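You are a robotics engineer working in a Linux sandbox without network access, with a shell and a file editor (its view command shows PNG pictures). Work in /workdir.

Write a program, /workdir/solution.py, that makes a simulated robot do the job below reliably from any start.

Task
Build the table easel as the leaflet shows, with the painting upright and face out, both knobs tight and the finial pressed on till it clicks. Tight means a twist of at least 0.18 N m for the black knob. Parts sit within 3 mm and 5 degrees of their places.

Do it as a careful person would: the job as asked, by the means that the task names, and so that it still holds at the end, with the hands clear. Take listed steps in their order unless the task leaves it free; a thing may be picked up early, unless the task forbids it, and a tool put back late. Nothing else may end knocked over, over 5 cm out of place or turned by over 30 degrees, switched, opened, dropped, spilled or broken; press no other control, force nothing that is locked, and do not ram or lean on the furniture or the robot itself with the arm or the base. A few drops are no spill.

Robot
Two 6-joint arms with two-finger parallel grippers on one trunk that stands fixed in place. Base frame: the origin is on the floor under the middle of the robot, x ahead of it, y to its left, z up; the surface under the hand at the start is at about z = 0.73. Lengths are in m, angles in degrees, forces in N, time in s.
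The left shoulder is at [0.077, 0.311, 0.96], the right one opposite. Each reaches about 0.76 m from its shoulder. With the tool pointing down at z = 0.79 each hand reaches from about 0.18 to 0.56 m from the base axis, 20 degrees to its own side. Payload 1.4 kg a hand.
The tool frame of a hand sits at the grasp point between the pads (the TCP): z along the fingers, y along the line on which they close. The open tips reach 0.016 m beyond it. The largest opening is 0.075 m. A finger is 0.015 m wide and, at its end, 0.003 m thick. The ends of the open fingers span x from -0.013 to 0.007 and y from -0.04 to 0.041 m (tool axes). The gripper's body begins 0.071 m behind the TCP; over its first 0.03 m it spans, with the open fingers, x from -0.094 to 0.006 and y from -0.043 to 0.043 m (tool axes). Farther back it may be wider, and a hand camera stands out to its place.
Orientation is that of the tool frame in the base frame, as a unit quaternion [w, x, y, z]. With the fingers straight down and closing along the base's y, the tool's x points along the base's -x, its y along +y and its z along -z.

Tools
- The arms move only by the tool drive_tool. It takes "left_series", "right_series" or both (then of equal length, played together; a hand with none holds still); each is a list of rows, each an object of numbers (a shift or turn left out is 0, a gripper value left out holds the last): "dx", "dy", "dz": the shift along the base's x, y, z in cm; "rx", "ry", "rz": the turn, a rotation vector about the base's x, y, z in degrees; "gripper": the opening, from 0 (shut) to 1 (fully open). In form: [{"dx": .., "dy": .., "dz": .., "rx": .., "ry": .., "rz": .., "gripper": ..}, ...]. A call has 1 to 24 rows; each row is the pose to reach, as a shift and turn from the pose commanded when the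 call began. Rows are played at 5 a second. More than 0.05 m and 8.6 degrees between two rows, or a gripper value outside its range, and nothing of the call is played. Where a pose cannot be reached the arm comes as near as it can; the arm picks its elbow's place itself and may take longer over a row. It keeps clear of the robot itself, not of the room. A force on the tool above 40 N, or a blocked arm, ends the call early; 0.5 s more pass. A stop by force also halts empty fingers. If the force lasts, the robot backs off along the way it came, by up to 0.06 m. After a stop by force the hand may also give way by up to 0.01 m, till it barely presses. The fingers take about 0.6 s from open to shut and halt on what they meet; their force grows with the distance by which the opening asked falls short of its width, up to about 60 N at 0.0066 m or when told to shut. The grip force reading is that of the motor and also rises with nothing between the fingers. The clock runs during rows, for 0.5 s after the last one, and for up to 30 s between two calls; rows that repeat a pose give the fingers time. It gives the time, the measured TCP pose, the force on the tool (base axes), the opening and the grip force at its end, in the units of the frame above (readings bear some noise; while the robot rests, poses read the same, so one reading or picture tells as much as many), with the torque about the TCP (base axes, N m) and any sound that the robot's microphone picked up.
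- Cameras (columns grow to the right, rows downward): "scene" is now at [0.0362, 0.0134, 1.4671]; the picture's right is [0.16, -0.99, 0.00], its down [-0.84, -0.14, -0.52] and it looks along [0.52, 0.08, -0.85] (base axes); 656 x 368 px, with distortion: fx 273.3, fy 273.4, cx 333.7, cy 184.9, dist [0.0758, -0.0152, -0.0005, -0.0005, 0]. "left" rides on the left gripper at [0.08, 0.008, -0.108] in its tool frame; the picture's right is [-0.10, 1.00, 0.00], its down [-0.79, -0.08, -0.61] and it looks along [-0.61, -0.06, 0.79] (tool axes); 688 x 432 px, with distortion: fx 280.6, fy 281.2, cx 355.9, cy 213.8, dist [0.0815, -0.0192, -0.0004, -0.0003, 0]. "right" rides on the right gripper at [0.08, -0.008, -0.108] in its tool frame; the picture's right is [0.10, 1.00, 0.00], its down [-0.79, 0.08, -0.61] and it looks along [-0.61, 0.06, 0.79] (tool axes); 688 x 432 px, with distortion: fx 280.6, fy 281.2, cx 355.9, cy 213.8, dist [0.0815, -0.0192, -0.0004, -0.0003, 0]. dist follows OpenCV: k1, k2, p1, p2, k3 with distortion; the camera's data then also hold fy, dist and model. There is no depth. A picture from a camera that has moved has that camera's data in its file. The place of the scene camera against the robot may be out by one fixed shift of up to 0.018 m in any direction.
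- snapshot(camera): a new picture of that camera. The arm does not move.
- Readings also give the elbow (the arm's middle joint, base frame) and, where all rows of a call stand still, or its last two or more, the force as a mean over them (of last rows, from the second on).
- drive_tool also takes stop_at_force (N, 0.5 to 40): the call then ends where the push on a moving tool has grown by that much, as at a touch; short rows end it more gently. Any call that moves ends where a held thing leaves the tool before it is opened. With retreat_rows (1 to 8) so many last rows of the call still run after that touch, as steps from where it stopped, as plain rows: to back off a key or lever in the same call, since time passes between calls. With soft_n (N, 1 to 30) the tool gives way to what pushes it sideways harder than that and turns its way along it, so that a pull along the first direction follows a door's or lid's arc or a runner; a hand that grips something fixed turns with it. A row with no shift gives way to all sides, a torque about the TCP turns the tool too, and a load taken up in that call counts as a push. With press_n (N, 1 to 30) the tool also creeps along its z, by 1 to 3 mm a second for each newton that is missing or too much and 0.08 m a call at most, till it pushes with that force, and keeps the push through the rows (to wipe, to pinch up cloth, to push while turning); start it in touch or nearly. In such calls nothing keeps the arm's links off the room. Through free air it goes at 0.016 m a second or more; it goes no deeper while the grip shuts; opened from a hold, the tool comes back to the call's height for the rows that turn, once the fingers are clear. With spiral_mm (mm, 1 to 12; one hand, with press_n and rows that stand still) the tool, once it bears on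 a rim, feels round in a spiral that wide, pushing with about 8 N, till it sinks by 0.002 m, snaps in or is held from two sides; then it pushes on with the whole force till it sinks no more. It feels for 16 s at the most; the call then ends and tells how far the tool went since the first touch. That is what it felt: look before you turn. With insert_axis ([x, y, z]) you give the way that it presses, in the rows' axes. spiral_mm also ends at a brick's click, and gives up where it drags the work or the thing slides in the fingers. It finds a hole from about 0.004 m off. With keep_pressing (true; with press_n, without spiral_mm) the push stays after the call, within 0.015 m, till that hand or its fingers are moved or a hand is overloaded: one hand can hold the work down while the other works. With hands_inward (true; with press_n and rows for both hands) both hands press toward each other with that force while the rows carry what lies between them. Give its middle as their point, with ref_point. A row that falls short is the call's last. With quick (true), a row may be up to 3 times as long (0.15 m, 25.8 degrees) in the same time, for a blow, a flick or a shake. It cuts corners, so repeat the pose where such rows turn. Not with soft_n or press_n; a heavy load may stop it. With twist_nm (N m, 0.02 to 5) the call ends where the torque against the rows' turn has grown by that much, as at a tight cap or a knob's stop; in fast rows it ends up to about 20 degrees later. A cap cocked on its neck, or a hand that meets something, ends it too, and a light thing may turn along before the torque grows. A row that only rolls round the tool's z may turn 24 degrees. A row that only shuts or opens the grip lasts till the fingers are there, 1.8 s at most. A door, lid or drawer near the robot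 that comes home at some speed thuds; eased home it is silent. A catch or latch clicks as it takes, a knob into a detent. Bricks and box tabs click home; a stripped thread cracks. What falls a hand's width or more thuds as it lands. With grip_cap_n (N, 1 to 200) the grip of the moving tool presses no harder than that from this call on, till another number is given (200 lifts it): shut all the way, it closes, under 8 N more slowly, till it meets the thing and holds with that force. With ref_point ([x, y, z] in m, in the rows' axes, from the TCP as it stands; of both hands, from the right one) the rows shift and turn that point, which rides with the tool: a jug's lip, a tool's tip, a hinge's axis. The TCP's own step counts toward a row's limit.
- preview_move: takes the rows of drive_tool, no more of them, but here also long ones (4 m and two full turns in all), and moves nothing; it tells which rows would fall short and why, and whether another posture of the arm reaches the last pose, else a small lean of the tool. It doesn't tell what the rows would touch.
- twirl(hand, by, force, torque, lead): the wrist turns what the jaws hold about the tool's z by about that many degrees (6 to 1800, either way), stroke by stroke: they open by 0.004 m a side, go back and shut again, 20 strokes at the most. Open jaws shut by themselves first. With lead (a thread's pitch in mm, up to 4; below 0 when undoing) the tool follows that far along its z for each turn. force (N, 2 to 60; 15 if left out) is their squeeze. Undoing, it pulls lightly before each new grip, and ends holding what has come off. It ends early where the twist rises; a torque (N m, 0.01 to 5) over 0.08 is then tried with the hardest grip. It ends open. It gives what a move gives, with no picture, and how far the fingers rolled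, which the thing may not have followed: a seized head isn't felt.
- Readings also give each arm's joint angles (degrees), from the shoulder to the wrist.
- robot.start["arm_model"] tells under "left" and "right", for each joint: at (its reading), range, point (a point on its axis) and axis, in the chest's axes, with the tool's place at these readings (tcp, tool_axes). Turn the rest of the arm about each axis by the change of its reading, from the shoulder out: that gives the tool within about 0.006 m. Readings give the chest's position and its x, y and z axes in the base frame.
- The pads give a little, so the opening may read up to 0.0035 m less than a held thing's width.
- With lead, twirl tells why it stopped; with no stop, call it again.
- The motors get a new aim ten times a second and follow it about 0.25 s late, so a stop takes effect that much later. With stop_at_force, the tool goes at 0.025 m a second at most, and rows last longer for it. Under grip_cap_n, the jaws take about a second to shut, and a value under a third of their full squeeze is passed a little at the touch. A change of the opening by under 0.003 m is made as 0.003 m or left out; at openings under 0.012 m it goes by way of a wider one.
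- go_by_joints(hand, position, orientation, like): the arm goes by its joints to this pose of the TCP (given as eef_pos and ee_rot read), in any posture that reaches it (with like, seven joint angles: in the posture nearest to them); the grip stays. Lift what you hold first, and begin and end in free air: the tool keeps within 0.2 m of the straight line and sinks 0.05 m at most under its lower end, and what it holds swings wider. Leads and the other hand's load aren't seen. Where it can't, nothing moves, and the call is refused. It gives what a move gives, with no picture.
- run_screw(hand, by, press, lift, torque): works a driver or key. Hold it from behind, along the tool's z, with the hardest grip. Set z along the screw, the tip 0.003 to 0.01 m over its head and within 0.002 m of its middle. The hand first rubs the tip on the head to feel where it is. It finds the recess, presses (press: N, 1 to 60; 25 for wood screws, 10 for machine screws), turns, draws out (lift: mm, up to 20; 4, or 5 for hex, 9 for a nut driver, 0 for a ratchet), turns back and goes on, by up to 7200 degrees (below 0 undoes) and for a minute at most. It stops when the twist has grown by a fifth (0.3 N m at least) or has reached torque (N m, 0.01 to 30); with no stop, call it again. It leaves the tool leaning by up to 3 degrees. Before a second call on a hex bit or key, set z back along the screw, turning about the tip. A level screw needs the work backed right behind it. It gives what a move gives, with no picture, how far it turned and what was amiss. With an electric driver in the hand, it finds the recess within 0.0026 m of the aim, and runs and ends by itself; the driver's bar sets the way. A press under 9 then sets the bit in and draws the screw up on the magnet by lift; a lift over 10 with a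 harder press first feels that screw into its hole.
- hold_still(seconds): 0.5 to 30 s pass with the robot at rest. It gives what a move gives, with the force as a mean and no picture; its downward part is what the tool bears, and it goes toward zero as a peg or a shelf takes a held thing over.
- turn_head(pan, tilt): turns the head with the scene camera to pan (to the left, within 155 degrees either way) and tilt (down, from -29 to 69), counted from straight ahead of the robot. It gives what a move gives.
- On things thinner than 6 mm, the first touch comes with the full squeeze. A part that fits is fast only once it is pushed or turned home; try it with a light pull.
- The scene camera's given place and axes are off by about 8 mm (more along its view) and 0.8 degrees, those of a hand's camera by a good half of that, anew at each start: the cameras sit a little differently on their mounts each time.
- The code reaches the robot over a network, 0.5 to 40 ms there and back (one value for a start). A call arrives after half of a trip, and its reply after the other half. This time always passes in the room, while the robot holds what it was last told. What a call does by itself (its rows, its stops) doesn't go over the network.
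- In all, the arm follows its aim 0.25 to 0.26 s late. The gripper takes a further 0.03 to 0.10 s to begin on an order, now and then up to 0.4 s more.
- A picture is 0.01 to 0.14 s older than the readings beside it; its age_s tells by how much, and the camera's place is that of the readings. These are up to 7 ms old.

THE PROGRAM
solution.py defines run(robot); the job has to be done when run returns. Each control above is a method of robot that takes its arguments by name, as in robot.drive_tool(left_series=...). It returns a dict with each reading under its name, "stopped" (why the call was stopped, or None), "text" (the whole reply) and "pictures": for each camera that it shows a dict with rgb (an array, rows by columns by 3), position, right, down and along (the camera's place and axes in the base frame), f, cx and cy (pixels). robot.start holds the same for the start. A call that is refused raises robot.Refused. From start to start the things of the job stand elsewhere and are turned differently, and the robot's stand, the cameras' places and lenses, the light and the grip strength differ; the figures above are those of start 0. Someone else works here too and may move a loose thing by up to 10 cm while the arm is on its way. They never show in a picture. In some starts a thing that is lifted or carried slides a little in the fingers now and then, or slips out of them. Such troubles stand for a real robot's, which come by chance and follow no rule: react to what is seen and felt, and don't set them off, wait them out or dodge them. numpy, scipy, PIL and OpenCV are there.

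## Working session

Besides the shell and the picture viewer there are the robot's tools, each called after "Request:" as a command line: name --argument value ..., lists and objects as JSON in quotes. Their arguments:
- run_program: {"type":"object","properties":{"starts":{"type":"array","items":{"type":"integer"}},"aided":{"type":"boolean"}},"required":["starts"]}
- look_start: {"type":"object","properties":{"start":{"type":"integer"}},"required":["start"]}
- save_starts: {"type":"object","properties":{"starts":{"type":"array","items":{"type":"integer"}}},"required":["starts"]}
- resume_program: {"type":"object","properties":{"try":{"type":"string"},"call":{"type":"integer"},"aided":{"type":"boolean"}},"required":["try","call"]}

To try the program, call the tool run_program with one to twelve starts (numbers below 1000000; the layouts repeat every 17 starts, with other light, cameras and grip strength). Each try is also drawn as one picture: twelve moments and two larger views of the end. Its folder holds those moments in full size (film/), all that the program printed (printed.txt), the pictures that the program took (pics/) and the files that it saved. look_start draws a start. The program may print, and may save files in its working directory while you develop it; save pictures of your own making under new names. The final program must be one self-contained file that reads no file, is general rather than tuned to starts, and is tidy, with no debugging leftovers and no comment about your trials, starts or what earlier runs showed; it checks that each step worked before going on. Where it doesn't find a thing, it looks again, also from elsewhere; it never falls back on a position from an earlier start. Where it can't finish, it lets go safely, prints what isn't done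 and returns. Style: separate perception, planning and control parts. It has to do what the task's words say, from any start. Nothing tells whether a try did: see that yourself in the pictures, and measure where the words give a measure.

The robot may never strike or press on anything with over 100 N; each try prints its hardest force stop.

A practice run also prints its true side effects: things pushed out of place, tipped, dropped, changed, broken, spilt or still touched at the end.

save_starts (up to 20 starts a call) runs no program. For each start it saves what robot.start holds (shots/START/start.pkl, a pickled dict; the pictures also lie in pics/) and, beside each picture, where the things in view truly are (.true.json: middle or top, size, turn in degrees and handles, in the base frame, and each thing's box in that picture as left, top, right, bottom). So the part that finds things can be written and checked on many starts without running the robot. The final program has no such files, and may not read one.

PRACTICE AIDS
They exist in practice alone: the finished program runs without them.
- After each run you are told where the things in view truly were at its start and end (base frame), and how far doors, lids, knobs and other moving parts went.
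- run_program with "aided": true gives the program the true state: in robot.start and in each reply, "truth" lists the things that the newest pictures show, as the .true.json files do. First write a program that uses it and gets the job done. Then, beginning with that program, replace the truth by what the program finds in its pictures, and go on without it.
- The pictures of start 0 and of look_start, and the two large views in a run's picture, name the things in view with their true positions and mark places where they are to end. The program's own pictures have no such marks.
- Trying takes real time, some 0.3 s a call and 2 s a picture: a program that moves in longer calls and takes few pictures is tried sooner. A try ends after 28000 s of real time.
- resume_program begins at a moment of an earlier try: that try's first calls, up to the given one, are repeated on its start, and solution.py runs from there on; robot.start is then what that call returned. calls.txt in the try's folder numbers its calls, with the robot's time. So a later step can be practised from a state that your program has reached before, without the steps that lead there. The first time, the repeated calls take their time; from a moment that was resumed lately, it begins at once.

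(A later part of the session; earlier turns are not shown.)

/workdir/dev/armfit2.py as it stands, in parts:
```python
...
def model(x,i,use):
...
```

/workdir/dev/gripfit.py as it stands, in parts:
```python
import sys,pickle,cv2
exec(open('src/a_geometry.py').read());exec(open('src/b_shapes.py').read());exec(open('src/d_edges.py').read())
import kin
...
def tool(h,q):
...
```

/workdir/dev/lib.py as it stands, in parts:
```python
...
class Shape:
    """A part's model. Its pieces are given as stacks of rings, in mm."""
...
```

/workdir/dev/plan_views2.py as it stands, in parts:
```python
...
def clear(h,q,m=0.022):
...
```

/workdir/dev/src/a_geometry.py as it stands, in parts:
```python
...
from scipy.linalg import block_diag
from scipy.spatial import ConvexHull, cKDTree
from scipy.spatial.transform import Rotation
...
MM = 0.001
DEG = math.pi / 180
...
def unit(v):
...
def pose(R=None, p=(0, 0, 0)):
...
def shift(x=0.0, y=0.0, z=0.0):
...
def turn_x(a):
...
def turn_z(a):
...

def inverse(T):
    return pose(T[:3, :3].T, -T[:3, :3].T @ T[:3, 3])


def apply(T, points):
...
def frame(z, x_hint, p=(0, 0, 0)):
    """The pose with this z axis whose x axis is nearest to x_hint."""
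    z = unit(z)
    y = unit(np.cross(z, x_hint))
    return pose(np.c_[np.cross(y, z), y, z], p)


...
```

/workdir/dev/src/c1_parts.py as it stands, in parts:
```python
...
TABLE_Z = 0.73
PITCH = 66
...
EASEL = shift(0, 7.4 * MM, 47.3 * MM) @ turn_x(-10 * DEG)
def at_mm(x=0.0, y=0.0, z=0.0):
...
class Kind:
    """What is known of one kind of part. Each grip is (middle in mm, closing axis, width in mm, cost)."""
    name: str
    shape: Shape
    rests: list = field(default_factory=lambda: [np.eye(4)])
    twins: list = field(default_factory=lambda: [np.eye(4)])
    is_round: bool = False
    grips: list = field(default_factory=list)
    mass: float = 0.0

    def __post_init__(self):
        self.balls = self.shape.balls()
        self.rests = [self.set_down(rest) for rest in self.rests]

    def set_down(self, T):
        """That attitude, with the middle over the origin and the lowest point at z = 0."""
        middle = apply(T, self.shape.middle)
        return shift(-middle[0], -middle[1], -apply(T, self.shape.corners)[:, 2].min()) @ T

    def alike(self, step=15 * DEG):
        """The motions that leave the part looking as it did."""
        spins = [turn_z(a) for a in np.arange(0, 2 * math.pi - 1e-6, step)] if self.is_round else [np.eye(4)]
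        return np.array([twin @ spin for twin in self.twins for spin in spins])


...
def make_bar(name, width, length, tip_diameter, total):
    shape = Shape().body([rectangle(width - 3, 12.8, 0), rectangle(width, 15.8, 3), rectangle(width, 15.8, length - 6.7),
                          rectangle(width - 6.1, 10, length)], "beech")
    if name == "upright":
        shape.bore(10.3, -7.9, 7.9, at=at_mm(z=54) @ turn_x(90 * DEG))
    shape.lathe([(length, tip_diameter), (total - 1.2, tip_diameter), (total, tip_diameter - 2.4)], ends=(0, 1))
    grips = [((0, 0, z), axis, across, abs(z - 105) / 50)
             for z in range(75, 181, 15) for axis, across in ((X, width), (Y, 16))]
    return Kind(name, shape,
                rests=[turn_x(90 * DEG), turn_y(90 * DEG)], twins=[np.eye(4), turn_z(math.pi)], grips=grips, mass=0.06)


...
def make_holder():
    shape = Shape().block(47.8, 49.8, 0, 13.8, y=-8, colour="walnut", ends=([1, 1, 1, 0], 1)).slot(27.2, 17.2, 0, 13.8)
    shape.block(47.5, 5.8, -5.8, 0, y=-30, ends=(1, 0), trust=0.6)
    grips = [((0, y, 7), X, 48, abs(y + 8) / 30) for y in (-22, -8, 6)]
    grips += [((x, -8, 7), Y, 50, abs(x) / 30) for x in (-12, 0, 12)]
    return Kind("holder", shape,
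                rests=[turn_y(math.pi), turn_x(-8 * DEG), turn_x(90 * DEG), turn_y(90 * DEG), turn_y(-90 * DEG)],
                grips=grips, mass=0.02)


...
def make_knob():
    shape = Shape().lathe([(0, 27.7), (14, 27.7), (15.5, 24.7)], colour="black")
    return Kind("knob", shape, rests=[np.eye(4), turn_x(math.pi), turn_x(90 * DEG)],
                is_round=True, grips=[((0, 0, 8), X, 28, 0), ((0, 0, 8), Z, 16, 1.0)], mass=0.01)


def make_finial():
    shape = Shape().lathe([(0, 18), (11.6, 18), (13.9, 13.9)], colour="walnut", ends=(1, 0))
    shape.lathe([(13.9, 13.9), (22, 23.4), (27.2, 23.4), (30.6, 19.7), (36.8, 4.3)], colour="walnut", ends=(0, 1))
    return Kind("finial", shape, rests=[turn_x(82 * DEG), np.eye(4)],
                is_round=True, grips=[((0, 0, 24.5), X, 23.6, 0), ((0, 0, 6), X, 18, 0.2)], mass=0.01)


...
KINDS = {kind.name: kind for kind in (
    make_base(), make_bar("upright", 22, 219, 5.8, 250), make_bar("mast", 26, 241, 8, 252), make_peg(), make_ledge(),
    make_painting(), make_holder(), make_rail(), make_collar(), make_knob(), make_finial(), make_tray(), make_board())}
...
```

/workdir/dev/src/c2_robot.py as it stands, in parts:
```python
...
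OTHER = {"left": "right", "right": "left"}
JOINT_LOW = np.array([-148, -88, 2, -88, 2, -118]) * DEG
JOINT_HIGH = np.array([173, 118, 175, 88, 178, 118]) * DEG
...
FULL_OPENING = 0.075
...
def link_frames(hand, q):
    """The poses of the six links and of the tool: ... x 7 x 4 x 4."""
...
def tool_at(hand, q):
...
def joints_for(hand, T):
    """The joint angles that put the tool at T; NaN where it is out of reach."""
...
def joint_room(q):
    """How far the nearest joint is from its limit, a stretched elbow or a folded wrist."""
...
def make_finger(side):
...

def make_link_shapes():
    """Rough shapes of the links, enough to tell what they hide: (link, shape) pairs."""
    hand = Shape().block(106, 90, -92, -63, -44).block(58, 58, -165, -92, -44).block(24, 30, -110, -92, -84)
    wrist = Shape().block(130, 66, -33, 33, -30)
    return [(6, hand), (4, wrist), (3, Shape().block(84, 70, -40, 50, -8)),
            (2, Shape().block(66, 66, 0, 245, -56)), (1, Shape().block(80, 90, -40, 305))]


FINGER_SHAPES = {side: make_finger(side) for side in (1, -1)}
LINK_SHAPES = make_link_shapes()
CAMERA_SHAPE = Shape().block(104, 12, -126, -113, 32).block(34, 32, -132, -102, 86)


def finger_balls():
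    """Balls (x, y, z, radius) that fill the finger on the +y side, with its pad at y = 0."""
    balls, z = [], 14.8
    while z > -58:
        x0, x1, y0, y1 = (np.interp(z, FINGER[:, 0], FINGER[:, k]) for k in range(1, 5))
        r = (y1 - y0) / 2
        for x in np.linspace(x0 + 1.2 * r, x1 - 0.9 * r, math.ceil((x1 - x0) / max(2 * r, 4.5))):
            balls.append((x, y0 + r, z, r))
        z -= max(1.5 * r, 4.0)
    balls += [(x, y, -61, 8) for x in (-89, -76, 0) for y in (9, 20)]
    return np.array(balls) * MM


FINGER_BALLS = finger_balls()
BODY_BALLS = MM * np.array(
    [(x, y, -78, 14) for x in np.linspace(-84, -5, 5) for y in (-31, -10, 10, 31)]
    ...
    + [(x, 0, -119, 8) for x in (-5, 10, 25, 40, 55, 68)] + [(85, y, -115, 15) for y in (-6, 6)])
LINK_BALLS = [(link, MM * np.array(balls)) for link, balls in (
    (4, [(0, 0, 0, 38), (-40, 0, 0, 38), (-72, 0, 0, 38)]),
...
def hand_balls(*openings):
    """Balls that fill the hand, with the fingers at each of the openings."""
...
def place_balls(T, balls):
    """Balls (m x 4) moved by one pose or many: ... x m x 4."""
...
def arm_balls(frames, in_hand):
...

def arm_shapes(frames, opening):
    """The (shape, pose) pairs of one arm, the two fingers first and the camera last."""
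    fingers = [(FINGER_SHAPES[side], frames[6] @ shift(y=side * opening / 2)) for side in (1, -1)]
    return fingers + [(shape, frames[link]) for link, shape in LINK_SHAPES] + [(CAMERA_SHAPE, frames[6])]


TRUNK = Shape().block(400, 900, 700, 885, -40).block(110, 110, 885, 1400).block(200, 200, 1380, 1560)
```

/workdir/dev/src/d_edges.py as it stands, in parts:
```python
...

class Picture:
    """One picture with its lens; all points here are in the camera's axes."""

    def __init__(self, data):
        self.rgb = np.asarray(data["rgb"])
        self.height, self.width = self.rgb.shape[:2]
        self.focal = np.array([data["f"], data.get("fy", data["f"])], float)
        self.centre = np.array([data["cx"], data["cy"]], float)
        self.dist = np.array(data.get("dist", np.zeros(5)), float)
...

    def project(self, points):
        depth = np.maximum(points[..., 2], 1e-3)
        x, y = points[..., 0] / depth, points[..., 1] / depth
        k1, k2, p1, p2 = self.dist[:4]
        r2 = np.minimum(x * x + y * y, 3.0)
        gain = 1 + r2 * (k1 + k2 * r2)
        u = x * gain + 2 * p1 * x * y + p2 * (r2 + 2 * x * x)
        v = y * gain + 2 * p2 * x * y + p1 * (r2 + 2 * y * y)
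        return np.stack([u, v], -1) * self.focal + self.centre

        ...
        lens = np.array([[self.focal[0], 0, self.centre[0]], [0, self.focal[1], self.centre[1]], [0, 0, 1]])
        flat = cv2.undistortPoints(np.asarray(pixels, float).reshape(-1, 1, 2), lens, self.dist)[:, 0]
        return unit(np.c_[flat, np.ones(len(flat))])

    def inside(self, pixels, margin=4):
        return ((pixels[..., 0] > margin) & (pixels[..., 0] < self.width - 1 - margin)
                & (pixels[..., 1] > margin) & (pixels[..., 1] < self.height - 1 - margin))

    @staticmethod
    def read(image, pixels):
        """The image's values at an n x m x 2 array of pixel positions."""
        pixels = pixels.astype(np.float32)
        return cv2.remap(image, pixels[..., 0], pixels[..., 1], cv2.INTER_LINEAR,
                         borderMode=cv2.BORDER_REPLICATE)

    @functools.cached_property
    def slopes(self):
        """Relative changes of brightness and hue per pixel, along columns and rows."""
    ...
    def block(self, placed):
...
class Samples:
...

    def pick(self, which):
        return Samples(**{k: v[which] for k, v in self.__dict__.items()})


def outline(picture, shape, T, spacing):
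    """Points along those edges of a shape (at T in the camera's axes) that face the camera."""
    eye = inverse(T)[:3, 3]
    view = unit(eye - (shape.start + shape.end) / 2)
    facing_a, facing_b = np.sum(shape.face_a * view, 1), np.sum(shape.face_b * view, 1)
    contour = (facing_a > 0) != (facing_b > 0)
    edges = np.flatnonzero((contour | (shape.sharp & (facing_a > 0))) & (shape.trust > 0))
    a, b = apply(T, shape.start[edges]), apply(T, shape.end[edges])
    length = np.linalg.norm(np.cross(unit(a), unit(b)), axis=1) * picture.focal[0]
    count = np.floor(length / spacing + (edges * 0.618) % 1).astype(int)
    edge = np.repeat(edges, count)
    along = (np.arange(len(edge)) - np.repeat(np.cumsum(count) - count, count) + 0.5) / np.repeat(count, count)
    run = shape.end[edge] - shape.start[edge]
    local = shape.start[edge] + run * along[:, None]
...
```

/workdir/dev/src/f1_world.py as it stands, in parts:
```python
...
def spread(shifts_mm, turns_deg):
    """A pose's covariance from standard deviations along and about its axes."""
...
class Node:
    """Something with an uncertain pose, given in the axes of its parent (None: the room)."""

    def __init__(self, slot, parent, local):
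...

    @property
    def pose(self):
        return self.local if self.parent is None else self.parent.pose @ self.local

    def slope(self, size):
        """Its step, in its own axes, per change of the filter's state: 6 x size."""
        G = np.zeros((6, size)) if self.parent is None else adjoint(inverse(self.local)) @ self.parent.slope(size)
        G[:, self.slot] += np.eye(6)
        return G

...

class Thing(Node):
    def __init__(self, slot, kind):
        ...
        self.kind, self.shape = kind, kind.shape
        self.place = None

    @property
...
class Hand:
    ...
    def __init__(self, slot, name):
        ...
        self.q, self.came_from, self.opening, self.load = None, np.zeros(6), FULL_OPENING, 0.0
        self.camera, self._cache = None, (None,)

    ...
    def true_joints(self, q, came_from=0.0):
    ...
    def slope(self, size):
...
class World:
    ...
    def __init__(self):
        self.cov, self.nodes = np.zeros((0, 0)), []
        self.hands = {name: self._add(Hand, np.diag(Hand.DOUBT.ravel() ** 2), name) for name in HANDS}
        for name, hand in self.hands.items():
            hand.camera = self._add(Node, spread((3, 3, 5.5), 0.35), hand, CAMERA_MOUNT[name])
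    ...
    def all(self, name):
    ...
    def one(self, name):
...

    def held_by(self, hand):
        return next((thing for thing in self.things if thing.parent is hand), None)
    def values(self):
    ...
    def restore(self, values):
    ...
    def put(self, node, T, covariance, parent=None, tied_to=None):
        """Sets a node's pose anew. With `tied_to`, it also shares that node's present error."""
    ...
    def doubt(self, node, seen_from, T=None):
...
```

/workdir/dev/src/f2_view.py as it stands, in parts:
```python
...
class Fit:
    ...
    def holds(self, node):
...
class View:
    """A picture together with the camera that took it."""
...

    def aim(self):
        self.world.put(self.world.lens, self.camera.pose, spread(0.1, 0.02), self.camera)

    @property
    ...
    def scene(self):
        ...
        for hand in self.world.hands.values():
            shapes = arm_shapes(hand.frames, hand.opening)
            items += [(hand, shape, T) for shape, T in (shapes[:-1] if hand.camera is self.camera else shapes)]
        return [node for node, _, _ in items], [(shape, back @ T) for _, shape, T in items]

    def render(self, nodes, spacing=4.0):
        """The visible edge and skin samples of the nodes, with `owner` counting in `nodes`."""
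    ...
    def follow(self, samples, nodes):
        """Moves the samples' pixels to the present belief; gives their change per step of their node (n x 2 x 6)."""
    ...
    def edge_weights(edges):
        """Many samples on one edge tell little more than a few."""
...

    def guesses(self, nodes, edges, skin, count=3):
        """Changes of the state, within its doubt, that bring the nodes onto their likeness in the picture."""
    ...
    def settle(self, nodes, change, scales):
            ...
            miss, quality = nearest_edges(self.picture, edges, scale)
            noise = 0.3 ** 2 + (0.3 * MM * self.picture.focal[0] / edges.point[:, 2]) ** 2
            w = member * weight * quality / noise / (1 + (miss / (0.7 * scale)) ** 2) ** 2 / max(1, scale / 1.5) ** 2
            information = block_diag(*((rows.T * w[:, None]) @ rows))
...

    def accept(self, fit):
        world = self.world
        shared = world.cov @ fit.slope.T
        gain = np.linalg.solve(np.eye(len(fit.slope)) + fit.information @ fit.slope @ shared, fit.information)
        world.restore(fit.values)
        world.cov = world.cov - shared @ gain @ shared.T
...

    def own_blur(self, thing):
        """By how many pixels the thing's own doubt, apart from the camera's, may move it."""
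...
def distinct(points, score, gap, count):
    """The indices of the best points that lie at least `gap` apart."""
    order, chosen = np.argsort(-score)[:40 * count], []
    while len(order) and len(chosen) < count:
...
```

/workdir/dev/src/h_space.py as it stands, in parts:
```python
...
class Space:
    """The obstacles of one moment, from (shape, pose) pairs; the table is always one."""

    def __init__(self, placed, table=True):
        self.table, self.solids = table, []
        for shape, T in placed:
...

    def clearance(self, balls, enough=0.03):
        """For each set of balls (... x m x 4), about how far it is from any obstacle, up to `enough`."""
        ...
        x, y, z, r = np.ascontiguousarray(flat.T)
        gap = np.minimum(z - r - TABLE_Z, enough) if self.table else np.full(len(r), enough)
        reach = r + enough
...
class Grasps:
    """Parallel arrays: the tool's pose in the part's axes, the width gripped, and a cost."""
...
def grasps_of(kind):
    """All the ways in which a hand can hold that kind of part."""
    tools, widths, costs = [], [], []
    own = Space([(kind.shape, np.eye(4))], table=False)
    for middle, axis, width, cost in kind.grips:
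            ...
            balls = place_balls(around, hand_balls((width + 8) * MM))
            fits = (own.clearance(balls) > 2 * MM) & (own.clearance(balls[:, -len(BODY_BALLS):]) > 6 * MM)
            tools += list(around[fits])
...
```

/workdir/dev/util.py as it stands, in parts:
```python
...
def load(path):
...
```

```bash
cd /workdir/dev; df -h . | tail -1
cat > src/c3_steps.py <<'E'
# ======================================================================
# The leaflet: which part goes where, in the easel's axes
# ======================================================================

@dataclass(eq=False)
class Step:
    """A part comes from direction `out`; its `tips` meet the `hosts`, and it is home `travel` later."""
    name: str
    kind: Kind
    place: np.ndarray
    hosts: tuple = ()
    travel: float = 0.0
    tips: np.ndarray = None
    out: np.ndarray = None

    def lifted(self, height):
        return shift(*self.out * height) @ self.place


def leaflet():
    steps = [Step("base", KINDS["base"], inverse(EASEL))]

    def add(name, place, hosts, travel, tips=((0, 0, 0),), out=Z):
        steps.append(Step(name, KINDS[name.split()[-1]], place, tuple(hosts), travel * MM, np.multiply(tips, MM), out))
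        return steps[-1]

    sides = {"left": -PITCH, "right": PITCH}
    mast = add("mast", at_mm(z=-20), steps[:1], 20)
    uprights = [add(f"{side} upright", at_mm(x, 0, -20), steps[:1], 20) for side, x in sides.items()]
    for (side, x), upright in zip(sides.items(), uprights):
        add(f"{side} peg", at_mm(x, 0, 34) @ turn_x(-90 * DEG), [upright], 32, [(0, 0, 24)], -Y)
    ledge = add("ledge", at_mm(z=39), uprights, 193, [(x, 0, 0) for x in sides.values()])
    add("painting", at_mm(0, -16, 53), [ledge], 7)
    add("holder", at_mm(z=163), [mast], 69)
    add("rail", at_mm(z=206), uprights, 31, [(x, 0, -7 * MM) for x in sides.values()])
    for (side, x), upright in zip(sides.items(), uprights):
        add(f"{side} collar", at_mm(x, 0, 217.5), [upright], 17, [(0, 0, -4.5)])
    for (side, x), upright in zip(sides.items(), uprights):
        add(f"{side} knob", at_mm(x, 0, 222), [upright], 8)
    add("finial", at_mm(z=221), [mast], 11)
    return steps


STEPS = leaflet()
E
sed -i 's/(x, 0, -7 \* MM)/(x, 0, -7)/' src/c3_steps.py
python - <<'E'
import re
s=open('src/d_edges.py').read()
old=s[s.index('class Picture:'):s.index('    def project(self, points):')]
new='''class Lens:
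    """How a camera maps points, given in its own axes, to pixels."""

    def __init__(self, data):
        self.height, self.width = np.shape(data["rgb"])[:2]
        self.focal = np.array([data["f"], data.get("fy", data["f"])], float)
        self.centre = np.array([data["cx"], data["cy"]], float)
        self.dist = np.array(data.get("dist", np.zeros(5)), float)

'''
s=s.replace(old,new)
s=s.replace('''    @staticmethod
    def read(image, pixels):''','''
class Picture(Lens):
    def __init__(self, data):
        super().__init__(data)
        self.rgb = np.asarray(data["rgb"])
        axes = Rotation.from_matrix(np.c_[data["right"], data["down"], data["along"]])
        self.stated_pose = pose(axes.as_matrix(), data["position"])
        self.white = np.ones(3)
        self.blocked = np.zeros((self.height, self.width), bool)
        self._evidence = {}

    @staticmethod
    def read(image, pixels):''')
open('src/d_edges.py','w').write(s)

s=open('src/c2_robot.py').read()
s=s.replace('''BODY_BALLS = MM * np.array(''','''# The balls of the hand's body and of the links are a little too large, to keep these well clear.
BODY_BALLS = MM * np.add((0, 0, 0, 3),''').replace("LINK_BALLS = [(link, MM * np.array(balls))","LINK_BALLS = [(link, MM * np.add((0, 0, 0, 8), balls))")
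open('src/c2_robot.py','w').write(s)
s=open('src/h_space.py').read()
s=s.replace("> 6 * MM)","> 3 * MM)")
s=s.replace('''    def pick(self, which):
        return Grasps(self.tool[which], self.width[which], self.cost[which])
''','''    def pick(self, which):
        return Grasps(self.tool[which], self.width[which], self.cost[which])

    def costing(self, cost):
        """Those with a finite cost, cheapest first."""
        return Grasps(self.tool, self.width, cost).pick(np.argsort(cost)[:np.isfinite(cost).sum()])

    def variety(self, count):
        """Some of the first ones, no two of them much alike."""
        traits = np.c_[self.tool[:, :3, 3] / 0.03, self.tool[:, :3, 2] / 0.35, self.tool[:, :3, 1] / 0.5]
        return self.pick(np.array(distinct(traits, -self.cost, 1.0, count), int))

    def moved(self, motions):
        """Each of them after each of the motions."""
        tools = (motions[None] @ self.tool[:, None]).reshape(-1, 4, 4)
        return Grasps(tools, np.repeat(self.width, len(motions)), np.repeat(self.cost, len(motions)))
''')
open('src/h_space.py','w').write(s)

s=open('src/f1_world.py').read()
s=s.replace('''        self.cov, self.nodes = np.zeros((0, 0)), []
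''','''        self.cov, self.nodes = np.zeros((0, 0)), []
        self.room = [(TRUNK, np.eye(4))]
''')
s=s.replace('''    def held_by(self, hand):''','''    def other(self, hand):
        return self.hands[OTHER[hand.name]]

    def at(self, step):
        return next((thing for thing in self.things if thing.place is step), None)

    def held_by(self, hand):''')
s=s.replace('''    @property
    def middle(self):
        return apply(self.pose, self.shape.middle)
''','''    @property
    def holder(self):
        return self.parent if isinstance(self.parent, Hand) else None

    @property
    def middle(self):
        return apply(self.pose, self.shape.middle)
''')
s=s.replace("self.camera, self._cache = None, (None,)","self.camera, self.lens, self._cache = None, None, (None,)")
open('src/f1_world.py','w').write(s)

s=open('src/f2_view.py').read()
s=s.replace("order, chosen = np.argsort(-score)[:40 * count], []","order, chosen = np.argsort(-score)[:60 * count], []")
s=s.replace('''    def aim(self):
        self.world.put(self.world.lens, self.camera.pose, spread(0.1, 0.02), self.camera)
''','''    def aim(self, shake=spread(0.1, 0.02)):
        self.world.put(self.world.lens, self.camera.pose, shake, self.camera)
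''')
s=s.replace('''    def guesses(self, nodes''','''    def edge_noise(self, edges):
        """The variance of a found edge, in pixels, from the picture and from the model."""
        return 0.3 ** 2 + (0.3 * MM * self.picture.focal[0] / edges.point[:, 2]) ** 2

    def promise(self, nodes):
        """The covariance that a good match of the nodes would leave."""
        edges, _ = self.render(nodes)
        rows = np.einsum("ni,nij->nj", edges.normal, self.follow(edges, nodes))
        weight = (edges.owner == np.arange(len(nodes))[:, None]) * 0.6 * self.edge_weights(edges) ** 2 / self.edge_noise(edges)
        information = block_diag(*((rows.T * weight[:, None]) @ rows))
        return self.narrowed(self.slopes(nodes).reshape(len(information), -1), information)

    def narrowed(self, slope, information):
        shared = self.world.cov @ slope.T
        gain = np.linalg.solve(np.eye(len(slope)) + information @ slope @ shared, information)
        covariance = self.world.cov - shared @ gain @ shared.T
        return (covariance + covariance.T) / 2

    def guesses(self, nodes''')
s=s.replace('''            noise = 0.3 ** 2 + (0.3 * MM * self.picture.focal[0] / edges.point[:, 2]) ** 2
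            w = member * weight * quality / noise /''','''            w = member * weight * quality / self.edge_noise(edges) /''')
old=s[s.index('    def accept(self, fit):'):s.index('    def own_blur')]
s=s.replace(old,'''    def accept(self, fit):
        self.world.restore(fit.values)
        self.world.cov = self.narrowed(fit.slope, fit.information)

''')
open('src/f2_view.py','w').write(s)
s=open('src/a_geometry.py').read()
s=s.replace("from scipy.spatial import","from scipy.sparse.csgraph import dijkstra\nfrom scipy.spatial import")
s=s.replace('''def inverse(T):
    return pose(T[:3, :3].T, -T[:3, :3].T @ T[:3, 3])
''','''def inverse(T):
    return np.linalg.inv(T)
''')
s=s.replace('''    """The pose with this z axis whose x axis is nearest to x_hint."""
    z = unit(z)
    y = unit(np.cross(z, x_hint))
    return pose(np.c_[np.cross(y, z), y, z], p)
''','''    """The pose (or poses) with this z axis whose x axis is nearest to x_hint."""
    z = unit(z)
    y = unit(np.cross(z, x_hint))
    T = np.zeros(y.shape[:-1] + (4, 4)) + np.eye(4)
    T[..., :3, 0], T[..., :3, 1], T[..., :3, 2], T[..., :3, 3] = np.cross(y, z), y, z, p
    return T
''')
open('src/a_geometry.py','w').write(s)
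E
cat > src/i_motion.py <<'E'
# ======================================================================
# Planning, part 2: paths, and places from which to look
# ======================================================================

PARKED = np.array([-20, 0, 80, 80, 90, -20]) * DEG
JOINT_REACH = np.array([0.45, 0.5, 0.4, 0.28, 0.22, 0.13])
LEEWAY = 18 * MM


class Setback(Exception):
    """Something did not go as planned; the message tells what."""


class MotionPlanner:
    def __init__(self, world):
        self.world = world
        self.random = np.random.default_rng(0)

    def space(self, without=None, arm=None):
        """The room and all things at rest, maybe without one of them and with one arm and its load."""
        things = [thing for thing in self.world.things if thing.known and thing is not without and thing.holder in (None, arm)]
        placed = self.world.room + [(thing.shape, thing.pose) for thing in things]
        return Space(placed + (arm_shapes(arm.frames, arm.opening) if arm else []))

    def body(self, hand):
        """The balls of a hand and of what it holds."""
        held = self.world.held_by(hand)
        return np.concatenate([hand_balls(hand.opening)] + ([place_balls(held.local, held.kind.balls)] if held else []))

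    def clearance(self, hand, q, space):
        return space.clearance(arm_balls(link_frames(hand.name, hand.true_joints(q)), self.body(hand)))

    def detours(self, hand, start, goal, count):
        """Postures to go by: the two ends lifted and drawn back, and others between and around them."""
        normal = self.random.normal
        tools = tool_at(hand.name, np.array([start, goal]))[self.random.integers(2, size=count)]
        back = np.abs(normal(size=(count, 1))) * 0.06 * tools[:, :3, 2]
        tools[:, :3, 3] += np.c_[normal(size=(count, 2)) * 0.03, np.abs(normal(size=count)) * 0.12] - back
        between = start + self.random.random((count, 1)) * (goal - start)
        between += self.random.random((count, 1)) * (PARKED - between) * (0, 1, 1, 0.5, 0.5, 0) + normal(size=(count, 6)) * 15 * DEG
        postures = np.r_[joints_for(hand.name, tools), between]
        return postures[joint_room(postures) > 3 * DEG]

    def path(self, hand, goal):
        """Postures between which the arm can go straight to the goal, clear of everything (a lazy roadmap)."""
        space = self.space(arm=self.world.other(hand))
        nodes = np.array([hand.q, goal])
        at_ends = self.clearance(hand, nodes, space)
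        verdicts = {}

        def is_free(a, b):
            count = 2 + int(np.abs(nodes[a] - nodes[b]) @ JOINT_REACH / 0.012)
            postures = np.linspace(nodes[a], nodes[b], count)
            away = np.linalg.norm((postures[:, None] - nodes[:2]) * JOINT_REACH, axis=2)
            needed = np.minimum((at_ends - MM + 0.12 * away).min(1), LEEWAY)
            return all(np.all(self.clearance(hand, postures[k::4], space) > needed[k::4]) for k in range(min(4, count)))

        for count in (0, 25, 50, 100, 150):
            more = self.detours(hand, hand.q, goal, count) if count else np.zeros((0, 6))
            nodes = np.r_[nodes, more[self.clearance(hand, more, space) > LEEWAY]] if len(more) else nodes
            lengths = np.linalg.norm((nodes[:, None] - nodes) * JOINT_REACH, axis=2) + 0.03
            for _ in range(150):
                for (a, b), free in verdicts.items():
                    lengths[a, b] = lengths[b, a] = lengths[a, b] if free else 0
                before = dijkstra(lengths, indices=1, return_predecessors=True)[1]
                if before[0] < 0:
                    break
                way = [0]
                while way[-1] != 1:
                    way.append(before[way[-1]])
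                for edge in zip(way, way[1:]):
                    if edge not in verdicts:
                        verdicts[edge] = is_free(*edge)
                    if not verdicts[edge]:
                        break
                else:
                    return nodes[way[1:]]
        raise Setback(f"the {hand.name} arm has no free way")

    def outlooks(self, hand, focus, space, distances, count):
        """Free postures, unlike each other, in which the hand's camera has the focus in plain sight."""
        tries = 6000
        toward = unit(self.random.normal(size=(tries, 3)))
        toward[:, 2] = np.abs(toward[:, 2])
        distance = self.random.uniform(*distances, (tries, 1))
        aside = np.c_[self.random.uniform(-0.5, 0.5, tries), self.random.uniform(-0.5, -0.1, tries), np.ones(tries)]
        cameras = frame(-toward, self.random.normal(size=(tries, 3)), focus + toward * distance) @ inverse(frame(aside, X))
        postures = joints_for(hand.name, cameras @ inverse(hand.camera.local)) - hand.local[0]
        good = np.flatnonzero(joint_room(postures) > 5 * DEG)[:900]
        sight = focus + toward[good, None] * np.linspace(0.045, distance[good, 0], 10, axis=1)[..., None]
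        good = good[space.clearance(np.concatenate([sight, np.zeros(sight.shape[:2] + (1,))], 2)) > 3 * MM]
        good = good[self.clearance(hand, postures[good], space) > 1.4 * LEEWAY] if len(good) else good
        effort = distance[good, 0] + 0.05 * np.linalg.norm((postures[good] - hand.q) * JOINT_REACH, axis=1)
        return postures[good[distinct(toward[good], -effort, 0.3, count)]]

    def best_outlook(self, hand, nodes, focus, doubt, space, distances=(0.13, 0.27)):
        """The posture whose picture of the nodes would leave the least doubt(covariance), and that doubt."""
        now, best = hand.q, (None, math.inf)
        for posture in [now] + list(self.outlooks(hand, focus, space, distances, 14)):
            hand.q = posture
            view = View(self.world, hand.lens, hand.camera)
            view.aim(spread(0.7, 0.15))
            left = doubt(view.promise(nodes)) * (1 + 0.3 * np.linalg.norm((posture - now) * JOINT_REACH))
            best = min(best, (posture, left), key=lambda pair: pair[1])
        hand.q = now
        return best
E
cat > src/j_routes.py <<'E'
# ======================================================================
# Planning, part 3: which hand takes a part how, and whether it has to change hands
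# ======================================================================

BACK_OFF = 40 * MM
STAND_OFF = 22 * MM
TAKING_SLACK = 12 * MM
LEAVING_SLACK = 7 * MM


@dataclass(eq=False)
class Berth:
    """Where a part is taken or put: its pose (or several), the shift that brings it clear, and extra costs."""
    pose: np.ndarray
    clear: np.ndarray
    slack: float
    weigh: object = None
    grasps: dict = None


@dataclass(eq=False)
class Route:
    """The grasp to begin with, and the part's next pose: its goal, a meeting with the other hand, or the table."""
    cost: float
    hand: Hand
    grasp: Grasps
    then: str
    pose: np.ndarray
    next_grasp: Grasps = None


def resting(T, kind):
    return Berth(T, Z * (0.045 if kind.name == "painting" else 0.03), TAKING_SLACK)


def room_cost(room):
    return 0.9 * np.exp(-room / (12 * DEG))


def cheapest(routes):
    return min((route for route in routes if route), key=lambda route: route.cost, default=None)


class RoutePlanner(MotionPlanner):
    def rate(self, hand, kind, grasps, berth, space, lenient=False):
        """The cost of working at the berth, for each of its poses, each look-alike pose and each grasp."""
        tools = berth.pose[..., None, None, :, :] @ kind.alike()[:, None] @ grasps.tool
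        flat, width = tools.reshape(-1, 4, 4), np.broadcast_to(grasps.width, tools.shape[:-2]).ravel()
        count = math.ceil(np.linalg.norm(berth.clear) / 0.03)
        stations = [(np.eye(4), shift(z=-back), berth.slack) for back in (0, BACK_OFF)]
        stations += [(shift(*berth.clear * k / count), np.eye(4), 0.0) for k in range(count, 0, -1)]
        room, gap = np.full((2, len(flat)), np.inf)
        live = np.arange(len(flat))
        for before, after, _ in stations[:3]:
            postures = joints_for(hand.name, before @ flat[live] @ after) - hand.local[0]
            room[live] = np.minimum(room[live], joint_room(postures))
            live = live[room[live] > (0.5 if lenient else 4) * DEG]
        for every, (before, after, slack) in itertools.product((7, 1), stations):
            for across in np.unique(width[live]):
                some = live[width[live] == across]
                frames = link_frames(hand.name, joints_for(hand.name, before @ flat[some] @ after))
                balls = hand_balls(min(across + slack, FULL_OPENING))[::-every]
                gap[some] = np.minimum(gap[some], space.clearance(arm_balls(frames, balls), 0.012))
            live = live[gap[live] > (-1.5 if lenient else 1.0) * MM]
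        cost = np.full(len(flat), np.inf)
        cost[live] = room_cost(room[live]) + 1.2 * np.exp(-gap[live] / (2.5 * MM))
        cost = cost.reshape(tools.shape[:-2])
        return berth.weigh(tools, cost) if berth.weigh else cost

    def takers(self, thing, space):
        """For each hand, the grasps by which it can take the part where it lies, or the one it has."""
        if thing.holder:
            grasp = Grasps(inverse(thing.local)[None], np.array([thing.width]), np.zeros(1))
            return {hand: grasp.pick(slice(int(hand is thing.holder))) for hand in self.world.hands.values()}
        grasps, alike, found = grasps_of(thing.kind), thing.kind.alike(), {}
        for hand in self.world.hands.values():
            cost = self.rate(hand, thing.kind, grasps, resting(thing.pose, thing.kind), space)
            found[hand] = Grasps(alike[cost.argmin(0)] @ grasps.tool, grasps.width, None).costing(grasps.cost + cost.min(0))
        return found

    def finishers(self, kind, goal, space):
        """For each hand, the grasps by which it can put the part at the goal."""
        if goal.grasps is None:
            grasps = grasps_of(kind)
            goal.grasps = {hand: grasps.costing(grasps.cost + self.rate(hand, kind, grasps, goal, space).min(0))
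                           for hand in self.world.hands.values()}
        return goal.grasps

    def direct(self, hand, kind, grasps, goal, space, lenient):
        if not len(grasps):
            return None
        cost = self.rate(hand, kind, grasps, goal, space, lenient) + grasps.cost
        like, best = np.unravel_index(cost.argmin(), cost.shape)
        if np.isfinite(cost.min()):
            return Route(cost.min(), hand, grasps.pick([best]), "goal", goal.pose @ kind.alike()[like])

    @functools.cache
    def meeting_postures(self, hand):
        """Postures that put a hand where the other one can come, too."""
        postures = self.random.uniform(JOINT_LOW, JOINT_HIGH, (400000, 6))
        postures = postures[(joint_room(postures) > 14 * DEG) & (np.abs(postures[:, 0] - 25 * DEG) < 65 * DEG)]
        x, y, z = tool_at(hand.name, postures)[:, :3, 3].T
        return postures[(np.abs(x - 0.4) < 0.16) & (np.abs(y) < 0.25) & (np.abs(z - 1.0) < 0.17)][:2500]

    def by_other_hand(self, giver, kind, gives, takes, space):
        """The best way to pass the part from one hand to the other."""
        taker, drawn_back = self.world.other(giver), shift(z=-BACK_OFF)
        if not len(gives) or not len(takes):
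            return None
        postures = self.meeting_postures(giver)
        postures = postures[space.clearance(arm_balls(link_frames(giver.name, postures), hand_balls(0.05)[::-3])) > 1.5 * LEEWAY]
        tools = tool_at(giver.name, postures)
        own_room = np.minimum(joint_room(postures), joint_room(joints_for(giver.name, tools @ drawn_back)))
        gives, takes = gives.variety(24), takes.variety(60).moved(kind.alike(30 * DEG))
        options = []
        for a, (give, width, cost) in enumerate(zip(gives.tool, gives.width, gives.cost)):
            hand = Space(hand_shapes(give, width + LEAVING_SLACK), table=False)
            gap = np.array([hand.clearance(place_balls(takes.tool, hand_balls(across + TAKING_SLACK)), 0.02)
                            for across in (takes.width.min(), takes.width.max())]).min(0)
            fitting = takes.costing(np.where(gap > 4 * MM, takes.cost + np.exp(-gap / (8 * MM)), np.inf)).variety(10)
            for b, take in enumerate(fitting.tool):
                second = tools @ inverse(give) @ take
                room = np.minimum(own_room, joint_room(joints_for(taker.name, second)))
                live = np.flatnonzero(room > 7 * DEG)
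                room = np.minimum(room[live], joint_room(joints_for(taker.name, second[live] @ drawn_back)))
                live, room = live[room > 7 * DEG], room[room > 7 * DEG]
                total = cost + fitting.cost[b] + room_cost(room) + 2 * (tools[live, 2, 3] - 0.85)
                options += [(total[k], a, fitting.pick([b]), live[k]) for k in np.argsort(total)[:4]]
        for cost, a, take, k in sorted(options, key=lambda option: option[0])[:120]:
            part = tools[k] @ inverse(gives.tool[a])
            frames = link_frames(taker.name, joints_for(taker.name, part @ take.tool @ np.array([np.eye(4), drawn_back])))
            first = Space(arm_shapes(link_frames(giver.name, postures[k]), gives.width[a])[2:], table=False)
            balls = arm_balls(frames, hand_balls(FULL_OPENING))
            if (space.clearance(balls).min() > LEEWAY and space.clearance(place_balls(part, kind.balls)) > 1.5 * LEEWAY
                    and first.clearance(arm_balls(frames, BODY_BALLS)).min() > 12 * MM):
                return Route(cost + 2.0, giver, gives.pick([a]), "other hand", part, take)

    def free_spots(self, kind, space, count):
        """Poses in which the part could lie on the bare table."""
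        spots = np.array([shift(x, y, TABLE_Z) @ turn_z(yaw) @ kind.rests[int(rest * kind.steady)] for x, y, yaw, rest in
                          self.random.uniform((0.22, -0.45, 0, 0), (0.52, 0.45, 2 * math.pi, 1), (12 * count, 4))])
        balls = place_balls(shift(z=0.03) @ spots, kind.balls)
        gap = np.minimum(space.clearance(balls), Space.above_table(space).clearance(balls - (0, 0, 0.03, 0)))
        return spots[gap > 0.02][:count]

    def by_table(self, kind, takers, finishers, space):
        """The best way to put the part down so that it can be taken anew, if possible by one of the finishers."""
        spots = self.free_spots(kind, space, 30 if kind.is_round else 150)
        if not len(spots):
            return None
        berth, onward, routes = resting(spots, kind), np.full(len(spots), 12.0), []
        for hand, grasps in finishers.items():
            if len(grasps):
                grasps = grasps.variety(20)
                onward = np.minimum(onward, (self.rate(hand, kind, grasps, berth, space) + grasps.cost).min((1, 2)))
        for hand, grasps in takers.items():
            if len(grasps):
                grasps = grasps.variety(20)
                cost = self.rate(hand, kind, grasps, berth, space) + grasps.cost + onward[:, None, None]
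                spot, like, best = np.unravel_index(cost.argmin(), cost.shape)
                if np.isfinite(cost.min()):
                    routes.append(Route(cost.min() + 1.5, hand, grasps.pick([best]), "table", spots[spot] @ kind.alike()[like]))
        return cheapest(routes)

    def route(self, thing, goal):
        """The best way to get the part from where it is to the goal."""
        kind, space = thing.kind, self.space(without=thing)
        takers = self.takers(thing, space)
        best = cheapest(self.direct(hand, kind, grasps, goal, space, thing.holder is not None) for hand, grasps in takers.items())
        if best is None or (best.cost > 4.5 and not thing.holder):
            finishers = self.finishers(kind, goal, space)
            best = cheapest([best, self.by_table(kind, takers, finishers, space)] + [
                self.by_other_hand(hand, kind, grasps, finishers[self.world.other(hand)], space)
                for hand, grasps in takers.items() if kind.passable])
        if best is None:
            raise Setback(f"no hand can reach the {kind.name}")
        return best
E
python - <<'E'
s=open('src/c2_robot.py').read()
old=s[s.index('def arm_shapes'):s.index('TRUNK =')]
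s=s.replace(old,'''def hand_shapes(tool, opening):
    """The (shape, pose) pairs of a hand: its two fingers, its body and its camera."""
    fingers = [(FINGER_SHAPES[side], tool @ shift(y=side * opening / 2)) for side in (1, -1)]
    return fingers + [(HAND_SHAPE, tool), (CAMERA_SHAPE, tool)]


def arm_shapes(frames, opening):
    return hand_shapes(frames[6], opening) + [(shape, frames[link]) for link, shape in LINK_SHAPES]


''')
old=s[s.index('def make_link_shapes'):s.index('def finger_balls')]
s=s.replace(old,'''FINGER_SHAPES = {side: make_finger(side) for side in (1, -1)}
HAND_SHAPE = Shape().block(106, 90, -92, -63, -44).block(58, 58, -165, -92, -44).block(24, 30, -110, -92, -84)
CAMERA_SHAPE = Shape().block(104, 12, -126, -113, 32).block(34, 32, -132, -102, 86)
LINK_SHAPES = [(4, Shape().block(130, 66, -33, 33, -30)), (3, Shape().block(84, 70, -40, 50, -8)),
               (2, Shape().block(66, 66, 0, 245, -56)), (1, Shape().block(80, 90, -40, 305))]


''')
open('src/c2_robot.py','w').write(s)
s=open('src/f2_view.py').read()
s=s.replace('''            shapes = arm_shapes(hand.frames, hand.opening)
            items += [(hand, shape, T) for shape, T in (shapes[:-1] if hand.camera is self.camera else shapes)]
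''','''            items += [(hand, shape, T) for shape, T in arm_shapes(hand.frames, hand.opening)
                      if shape is not CAMERA_SHAPE or hand.camera is not self.camera]
''')
open('src/f2_view.py','w').write(s)
s=open('src/f1_world.py').read()
s=s.replace("        self.place = None\n","        self.place, self.width = None, 0.0\n")
open('src/f1_world.py','w').write(s)
s=open('src/c1_parts.py').read()
s=s.replace('''    """What is known of one kind of part. Each grip is (middle in mm, closing axis, width in mm, cost)."""''','''    """What is known of one kind of part.

    It may be put down in the first `steady` ones of its `rests`. Each grip is (middle in mm, closing axis, width in mm, cost).
    """''')
s=s.replace('''    mass: float = 0.0

''','''    mass: float = 0.0
    steady: int = 1

''')
s=s.replace('''    def set_down(self, T):''','''    @property
    def passable(self):
        """Whether two hands can hold it at once."""
        return self.shape.radius > 18 * MM and self.mass < 0.3

    def set_down(self, T):''')
s=s.replace("turn_z(math.pi)], grips=grips, mass=0.06)","turn_z(math.pi)], grips=grips, mass=0.06, steady=2)")
s=s.replace("grips=grips, mass=0.02)","grips=grips, mass=0.02, steady=5)")
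s=s.replace("((0, 0, 8), Z, 16, 1.0)], mass=0.01)","((0, 0, 8), Z, 16, 1.0)], mass=0.01, steady=2)")
s=s.replace("rests=[turn_x(82 * DEG), np.eye(4)]","rests=[np.eye(4), turn_x(82 * DEG)]")
open('src/c1_parts.py','w').write(s)
s=open('src/h_space.py').read()
s=s.replace('''    def __init__(self, placed, table=True):
        self.table, self.solids = table, []''','''    def __init__(self, placed):
        self.solids = []''').replace("; the table is always one.",".")
s=s.replace("def clearance(self, balls, enough=0.03):","def clearance(self, balls, enough=0.03, table=True):").replace("if self.table else","if table else")
s=s.replace("own = Space([(kind.shape, np.eye(4))], table=False)","own = Space([(kind.shape, np.eye(4))])")
s=s.replace("fits = (own.clearance(balls) > 2 * MM) & (own.clearance(balls[:, -len(BODY_BALLS):]) > 3 * MM)","fits = own.clearance(balls, table=False) > 2 * MM")
open('src/h_space.py','w').write(s)
s=open('src/j_routes.py').read()
s=s.replace("LEAVING_SLACK), table=False)","LEAVING_SLACK))").replace("TAKING_SLACK)), 0.02)","TAKING_SLACK)), 0.02, table=False)").replace("[2:], table=False)","[2:])")
s=s.replace('''        balls = place_balls(shift(z=0.03) @ spots, kind.balls)
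        gap = np.minimum(space.clearance(balls), Space.above_table(space).clearance(balls - (0, 0, 0.03, 0)))
        return spots[gap > 0.02][:count]''','''        return spots[space.clearance(place_balls(spots, kind.balls), table=False) > 0.02][:count]''')
open('src/j_routes.py','w').write(s)
E
python build.py
python - <<'E'
import pickle,json,glob
for s in (0,1,5,9):
    d={}
    for f in glob.glob(f'/workdir/shots/{s}/pics/*.true.json'):
        for t in json.load(open(f))['things']: d[(t['name'],tuple(t['centre']))]=t
    print(s,[(t['name'][-9:],t['centre'],t['yaw'],t['tilt']) for t in d.values() if not any(k in t['name'] for k in('knob','collar','upright'))])
F=pickle.load(open('/workdir/dev/fit.pkl','rb'))
import numpy as np
for n,T in zip(F['names'],F['T']): print(n,T[:3,3].round(3),T[:3,0].round(2),T[:3,2].round(2))
E
```

```text
/dev/vda        252G  1.7G   80G   2% /
1710 linesTraceback (most recent call last):
  File "<stdin>", line 6, in <module>
KeyError: 'yaw'
```

```bash
cd /workdir/dev; python - <<'E'
import pickle,json,glob
names={}
for s in range(17):
    d={}
    for f in glob.glob(f'/workdir/shots/{s}/pics/*.true.json'):
        for t in json.load(open(f))['things']: d[(t['name'],tuple(t['centre']))]=t
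    for t in d.values(): names.setdefault(t['name'],[]).append(t)
    print(s,len(d),[(t['name'][-6:],t.get('yaw'),t.get('tilt')) for t in d.values() if t.get('tilt',0) not in (0,90,180)])
for n,v in names.items(): print(n,len(v),{k:x for k,x in v[0].items() if k not in('name','box')})
F=pickle.load(open('/workdir/dev/fit.pkl','rb'))
for n,T in zip(F['names'],F['T']): print(n,T[:3,3].round(3),T[:3,0].round(2),T[:3,2].round(2))
E
```

```text
0 16 [('finial', 69.0, 81)]
1 16 [(' ledge', 34.0, 6), ('finial', 95.0, 81)]
2 16 [(' ledge', 159.0, 5), ('finial', -3.0, 83)]
3 16 [('finial', -26.0, 105)]
4 16 [('collar', 0.0, 18), ('k knob', 128.0, 13), ('finial', -167.0, 83)]
5 16 [('collar', 72.0, 34), (' ledge', -157.0, 20), ('finial', -126.0, 81)]
6 16 [('finial', 116.0, 83)]
7 16 [(' ledge', -166.0, 4), ('finial', 177.0, 83)]
8 16 [(' ledge', -51.0, 14), ('finial', -121.0, 83)]
9 16 [(' ledge', 168.0, 21), ('p rail', -6.0, 5), ('finial', 33.0, 83)]
10 16 [('collar', 78.0, 30), (' ledge', -167.0, 6), ('finial', 91.0, 83)]
11 16 [(' ledge', 173.0, 5), ('k knob', -81.0, 18), ('finial', 141.0, 83)]
12 16 [(' ledge', -24.0, 16), ('finial', 72.0, 83)]
13 16 [(' ledge', -145.0, 12), ('finial', 16.0, 81)]
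14 16 [('finial', 75.0, 83)]
15 16 [('collar', -57.0, 20), ('p rail', 177.0, 5), ('k knob', -179.0, 20), ('finial', -96.0, 81)]
16 16 [('finial', -83.0, 82)]
easel base 17 {'centre': [0.535, 0.11, 0.756], 'size': [0.2, 0.17, 0.051], 'yaw': -178.0, 'tilt': 0, 'foot_top_z': [0.73, 0.781]}
easel upright 34 {'centre': [0.531, 0.245, 0.752], 'size': [0.022, 0.016, 0.25], 'yaw': -91.0, 'tilt': 90, 'foot_top_z': [0.744, 0.76]}
stop peg 34 {'centre': [0.433, -0.109, 0.749], 'size': [0.01, 0.01, 0.048], 'yaw': -90.0, 'tilt': 90, 'foot_top_z': [0.743, 0.755]}
brass collar 33 {'centre': [0.539, -0.242, 0.74], 'size': [0.02, 0.02, 0.009], 'yaw': -20.0, 'tilt': 0, 'foot_top_z': [0.736, 0.745]}
easel mast 17 {'centre': [0.534, 0.355, 0.752], 'size': [0.026, 0.016, 0.252], 'yaw': -91.0, 'tilt': 90, 'foot_top_z': [0.744, 0.76]}
easel ledge 17 {'centre': [0.539, 0.519, 0.754], 'size': [0.188, 0.05, 0.021], 'yaw': 26.0, 'tilt': 0, 'foot_top_z': [0.744, 0.765]}
top rail 17 {'centre': [0.529, 0.418, 0.751], 'size': [0.172, 0.032, 0.014], 'yaw': -1.0, 'tilt': 0, 'foot_top_z': [0.744, 0.758]}
landscape painting 17 {'centre': [0.533, -0.309, 0.791], 'size': [0.17, 0.016, 0.11], 'yaw': 180.0, 'tilt': 0, 'foot_top_z': [0.736, 0.846]}
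canvas holder 17 {'centre': [0.63, -0.139, 0.746], 'size': [0.048, 0.05, 0.02], 'yaw': 90.0, 'tilt': 180, 'foot_top_z': [0.736, 0.756]}
black knob 32 {'centre': [0.592, -0.267, 0.744], 'size': [0.028, 0.028, 0.016], 'yaw': -49.0, 'tilt': 0, 'foot_top_z': [0.736, 0.752]}
walnut finial 17 {'centre': [0.399, -0.396, 0.741], 'size': [0.024, 0.024, 0.037], 'yaw': 69.0, 'tilt': 81, 'foot_top_z': [0.723, 0.759]}
red team shirt 3 {'centre': [0.516, -0.489, 0.765], 'corners': [[0.526, -0.602, 0.74], [0.624, -0.548, 0.734], [0.538, -0.399, 0.742], [0.407, -0.421, 0.733]], 'top_z': 0.859, 'own_corners': [[0.436, -0.483, 0.732], [0.515, -0.463, 0.731], [0.534, -0.587, 0.731], [0.456, -0.416, 0.733]], 'lies_open': 0.18, 'neck': [0.608, -0.541, 0.732]}
shipping label 12 {'centre': [0.383, 0.661, 0.805], 'size': [0.076, 0.114, 0.0], 'yaw': -90.0, 'tilt': 0, 'foot_top_z': [0.804, 0.806]}
fittings board 3 {'centre': [0.533, -0.209, 0.745], 'size': [0.28, 0.29, 0.031], 'yaw': -90.0, 'tilt': 0, 'foot_top_z': [0.73, 0.761]}
ribbed parts board 1 {'centre': [0.445, 0.376, 0.737], 'size': [0.3, 0.29, 0.014], 'yaw': -91.0, 'tilt': 0, 'foot_top_z': [0.73, 0.744]}
label feeder 1 {'centre': [0.409, 0.661, 0.767], 'size': [0.12, 0.118, 0.075], 'yaw': -90.0, 'tilt': 0, 'foot_top_z': [0.73, 0.805]}
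base [0.535 0.11  0.73 ] [-1.   -0.03  0.  ] [ 0. -0.  1.]
upright [0.406 0.247 0.752] [-0.01 -1.    0.  ] [ 1.   -0.01 -0.  ]
upright [0.407 0.301 0.752] [-0.01 -1.    0.  ] [ 1.   -0.01 -0.  ]
mast [0.408 0.357 0.752] [-0.01 -1.   -0.  ] [ 1.   -0.01 -0.  ]
ledge [0.535 0.527 0.744] [0.9  0.44 0.  ] [-0.  0.  1.]
rail [0.529 0.419 0.744] [ 1.   -0.01  0.  ] [-0. -0.  1.]
tray [0.528 0.374 0.73 ] [-0.01 -1.   -0.  ] [-0. -0.  1.]
board [ 0.533 -0.209  0.731] [-0. -1.  0.] [-0.  0.  1.]
holder [ 0.638 -0.139  0.75 ] [ 0.  1. -0.] [ 0. -0. -1.]
peg [ 0.433 -0.109  0.749] [-0. -1. -0.] [ 1. -0.  0.]
peg [ 0.433 -0.159  0.749] [-0. -1. -0.] [ 1. -0.  0.]
collar [ 0.539 -0.242  0.736] [ 1. -0. -0.] [ 0. -0.  1.]
collar [ 0.565 -0.194  0.736] [ 1. -0.  0.] [-0. -0.  1.]
knob [ 0.592 -0.267  0.736] [ 1.  0. -0.] [0. 0. 1.]
knob [ 0.436 -0.248  0.737] [ 1. -0.  0.] [-0.  0.  1.]
finial [ 0.416 -0.403  0.738] [ 0.41  0.91 -0.01] [-0.9   0.41  0.16]
painting [ 0.533 -0.31   0.735] [-1.  0. -0.] [-0.  0.  1.]
```

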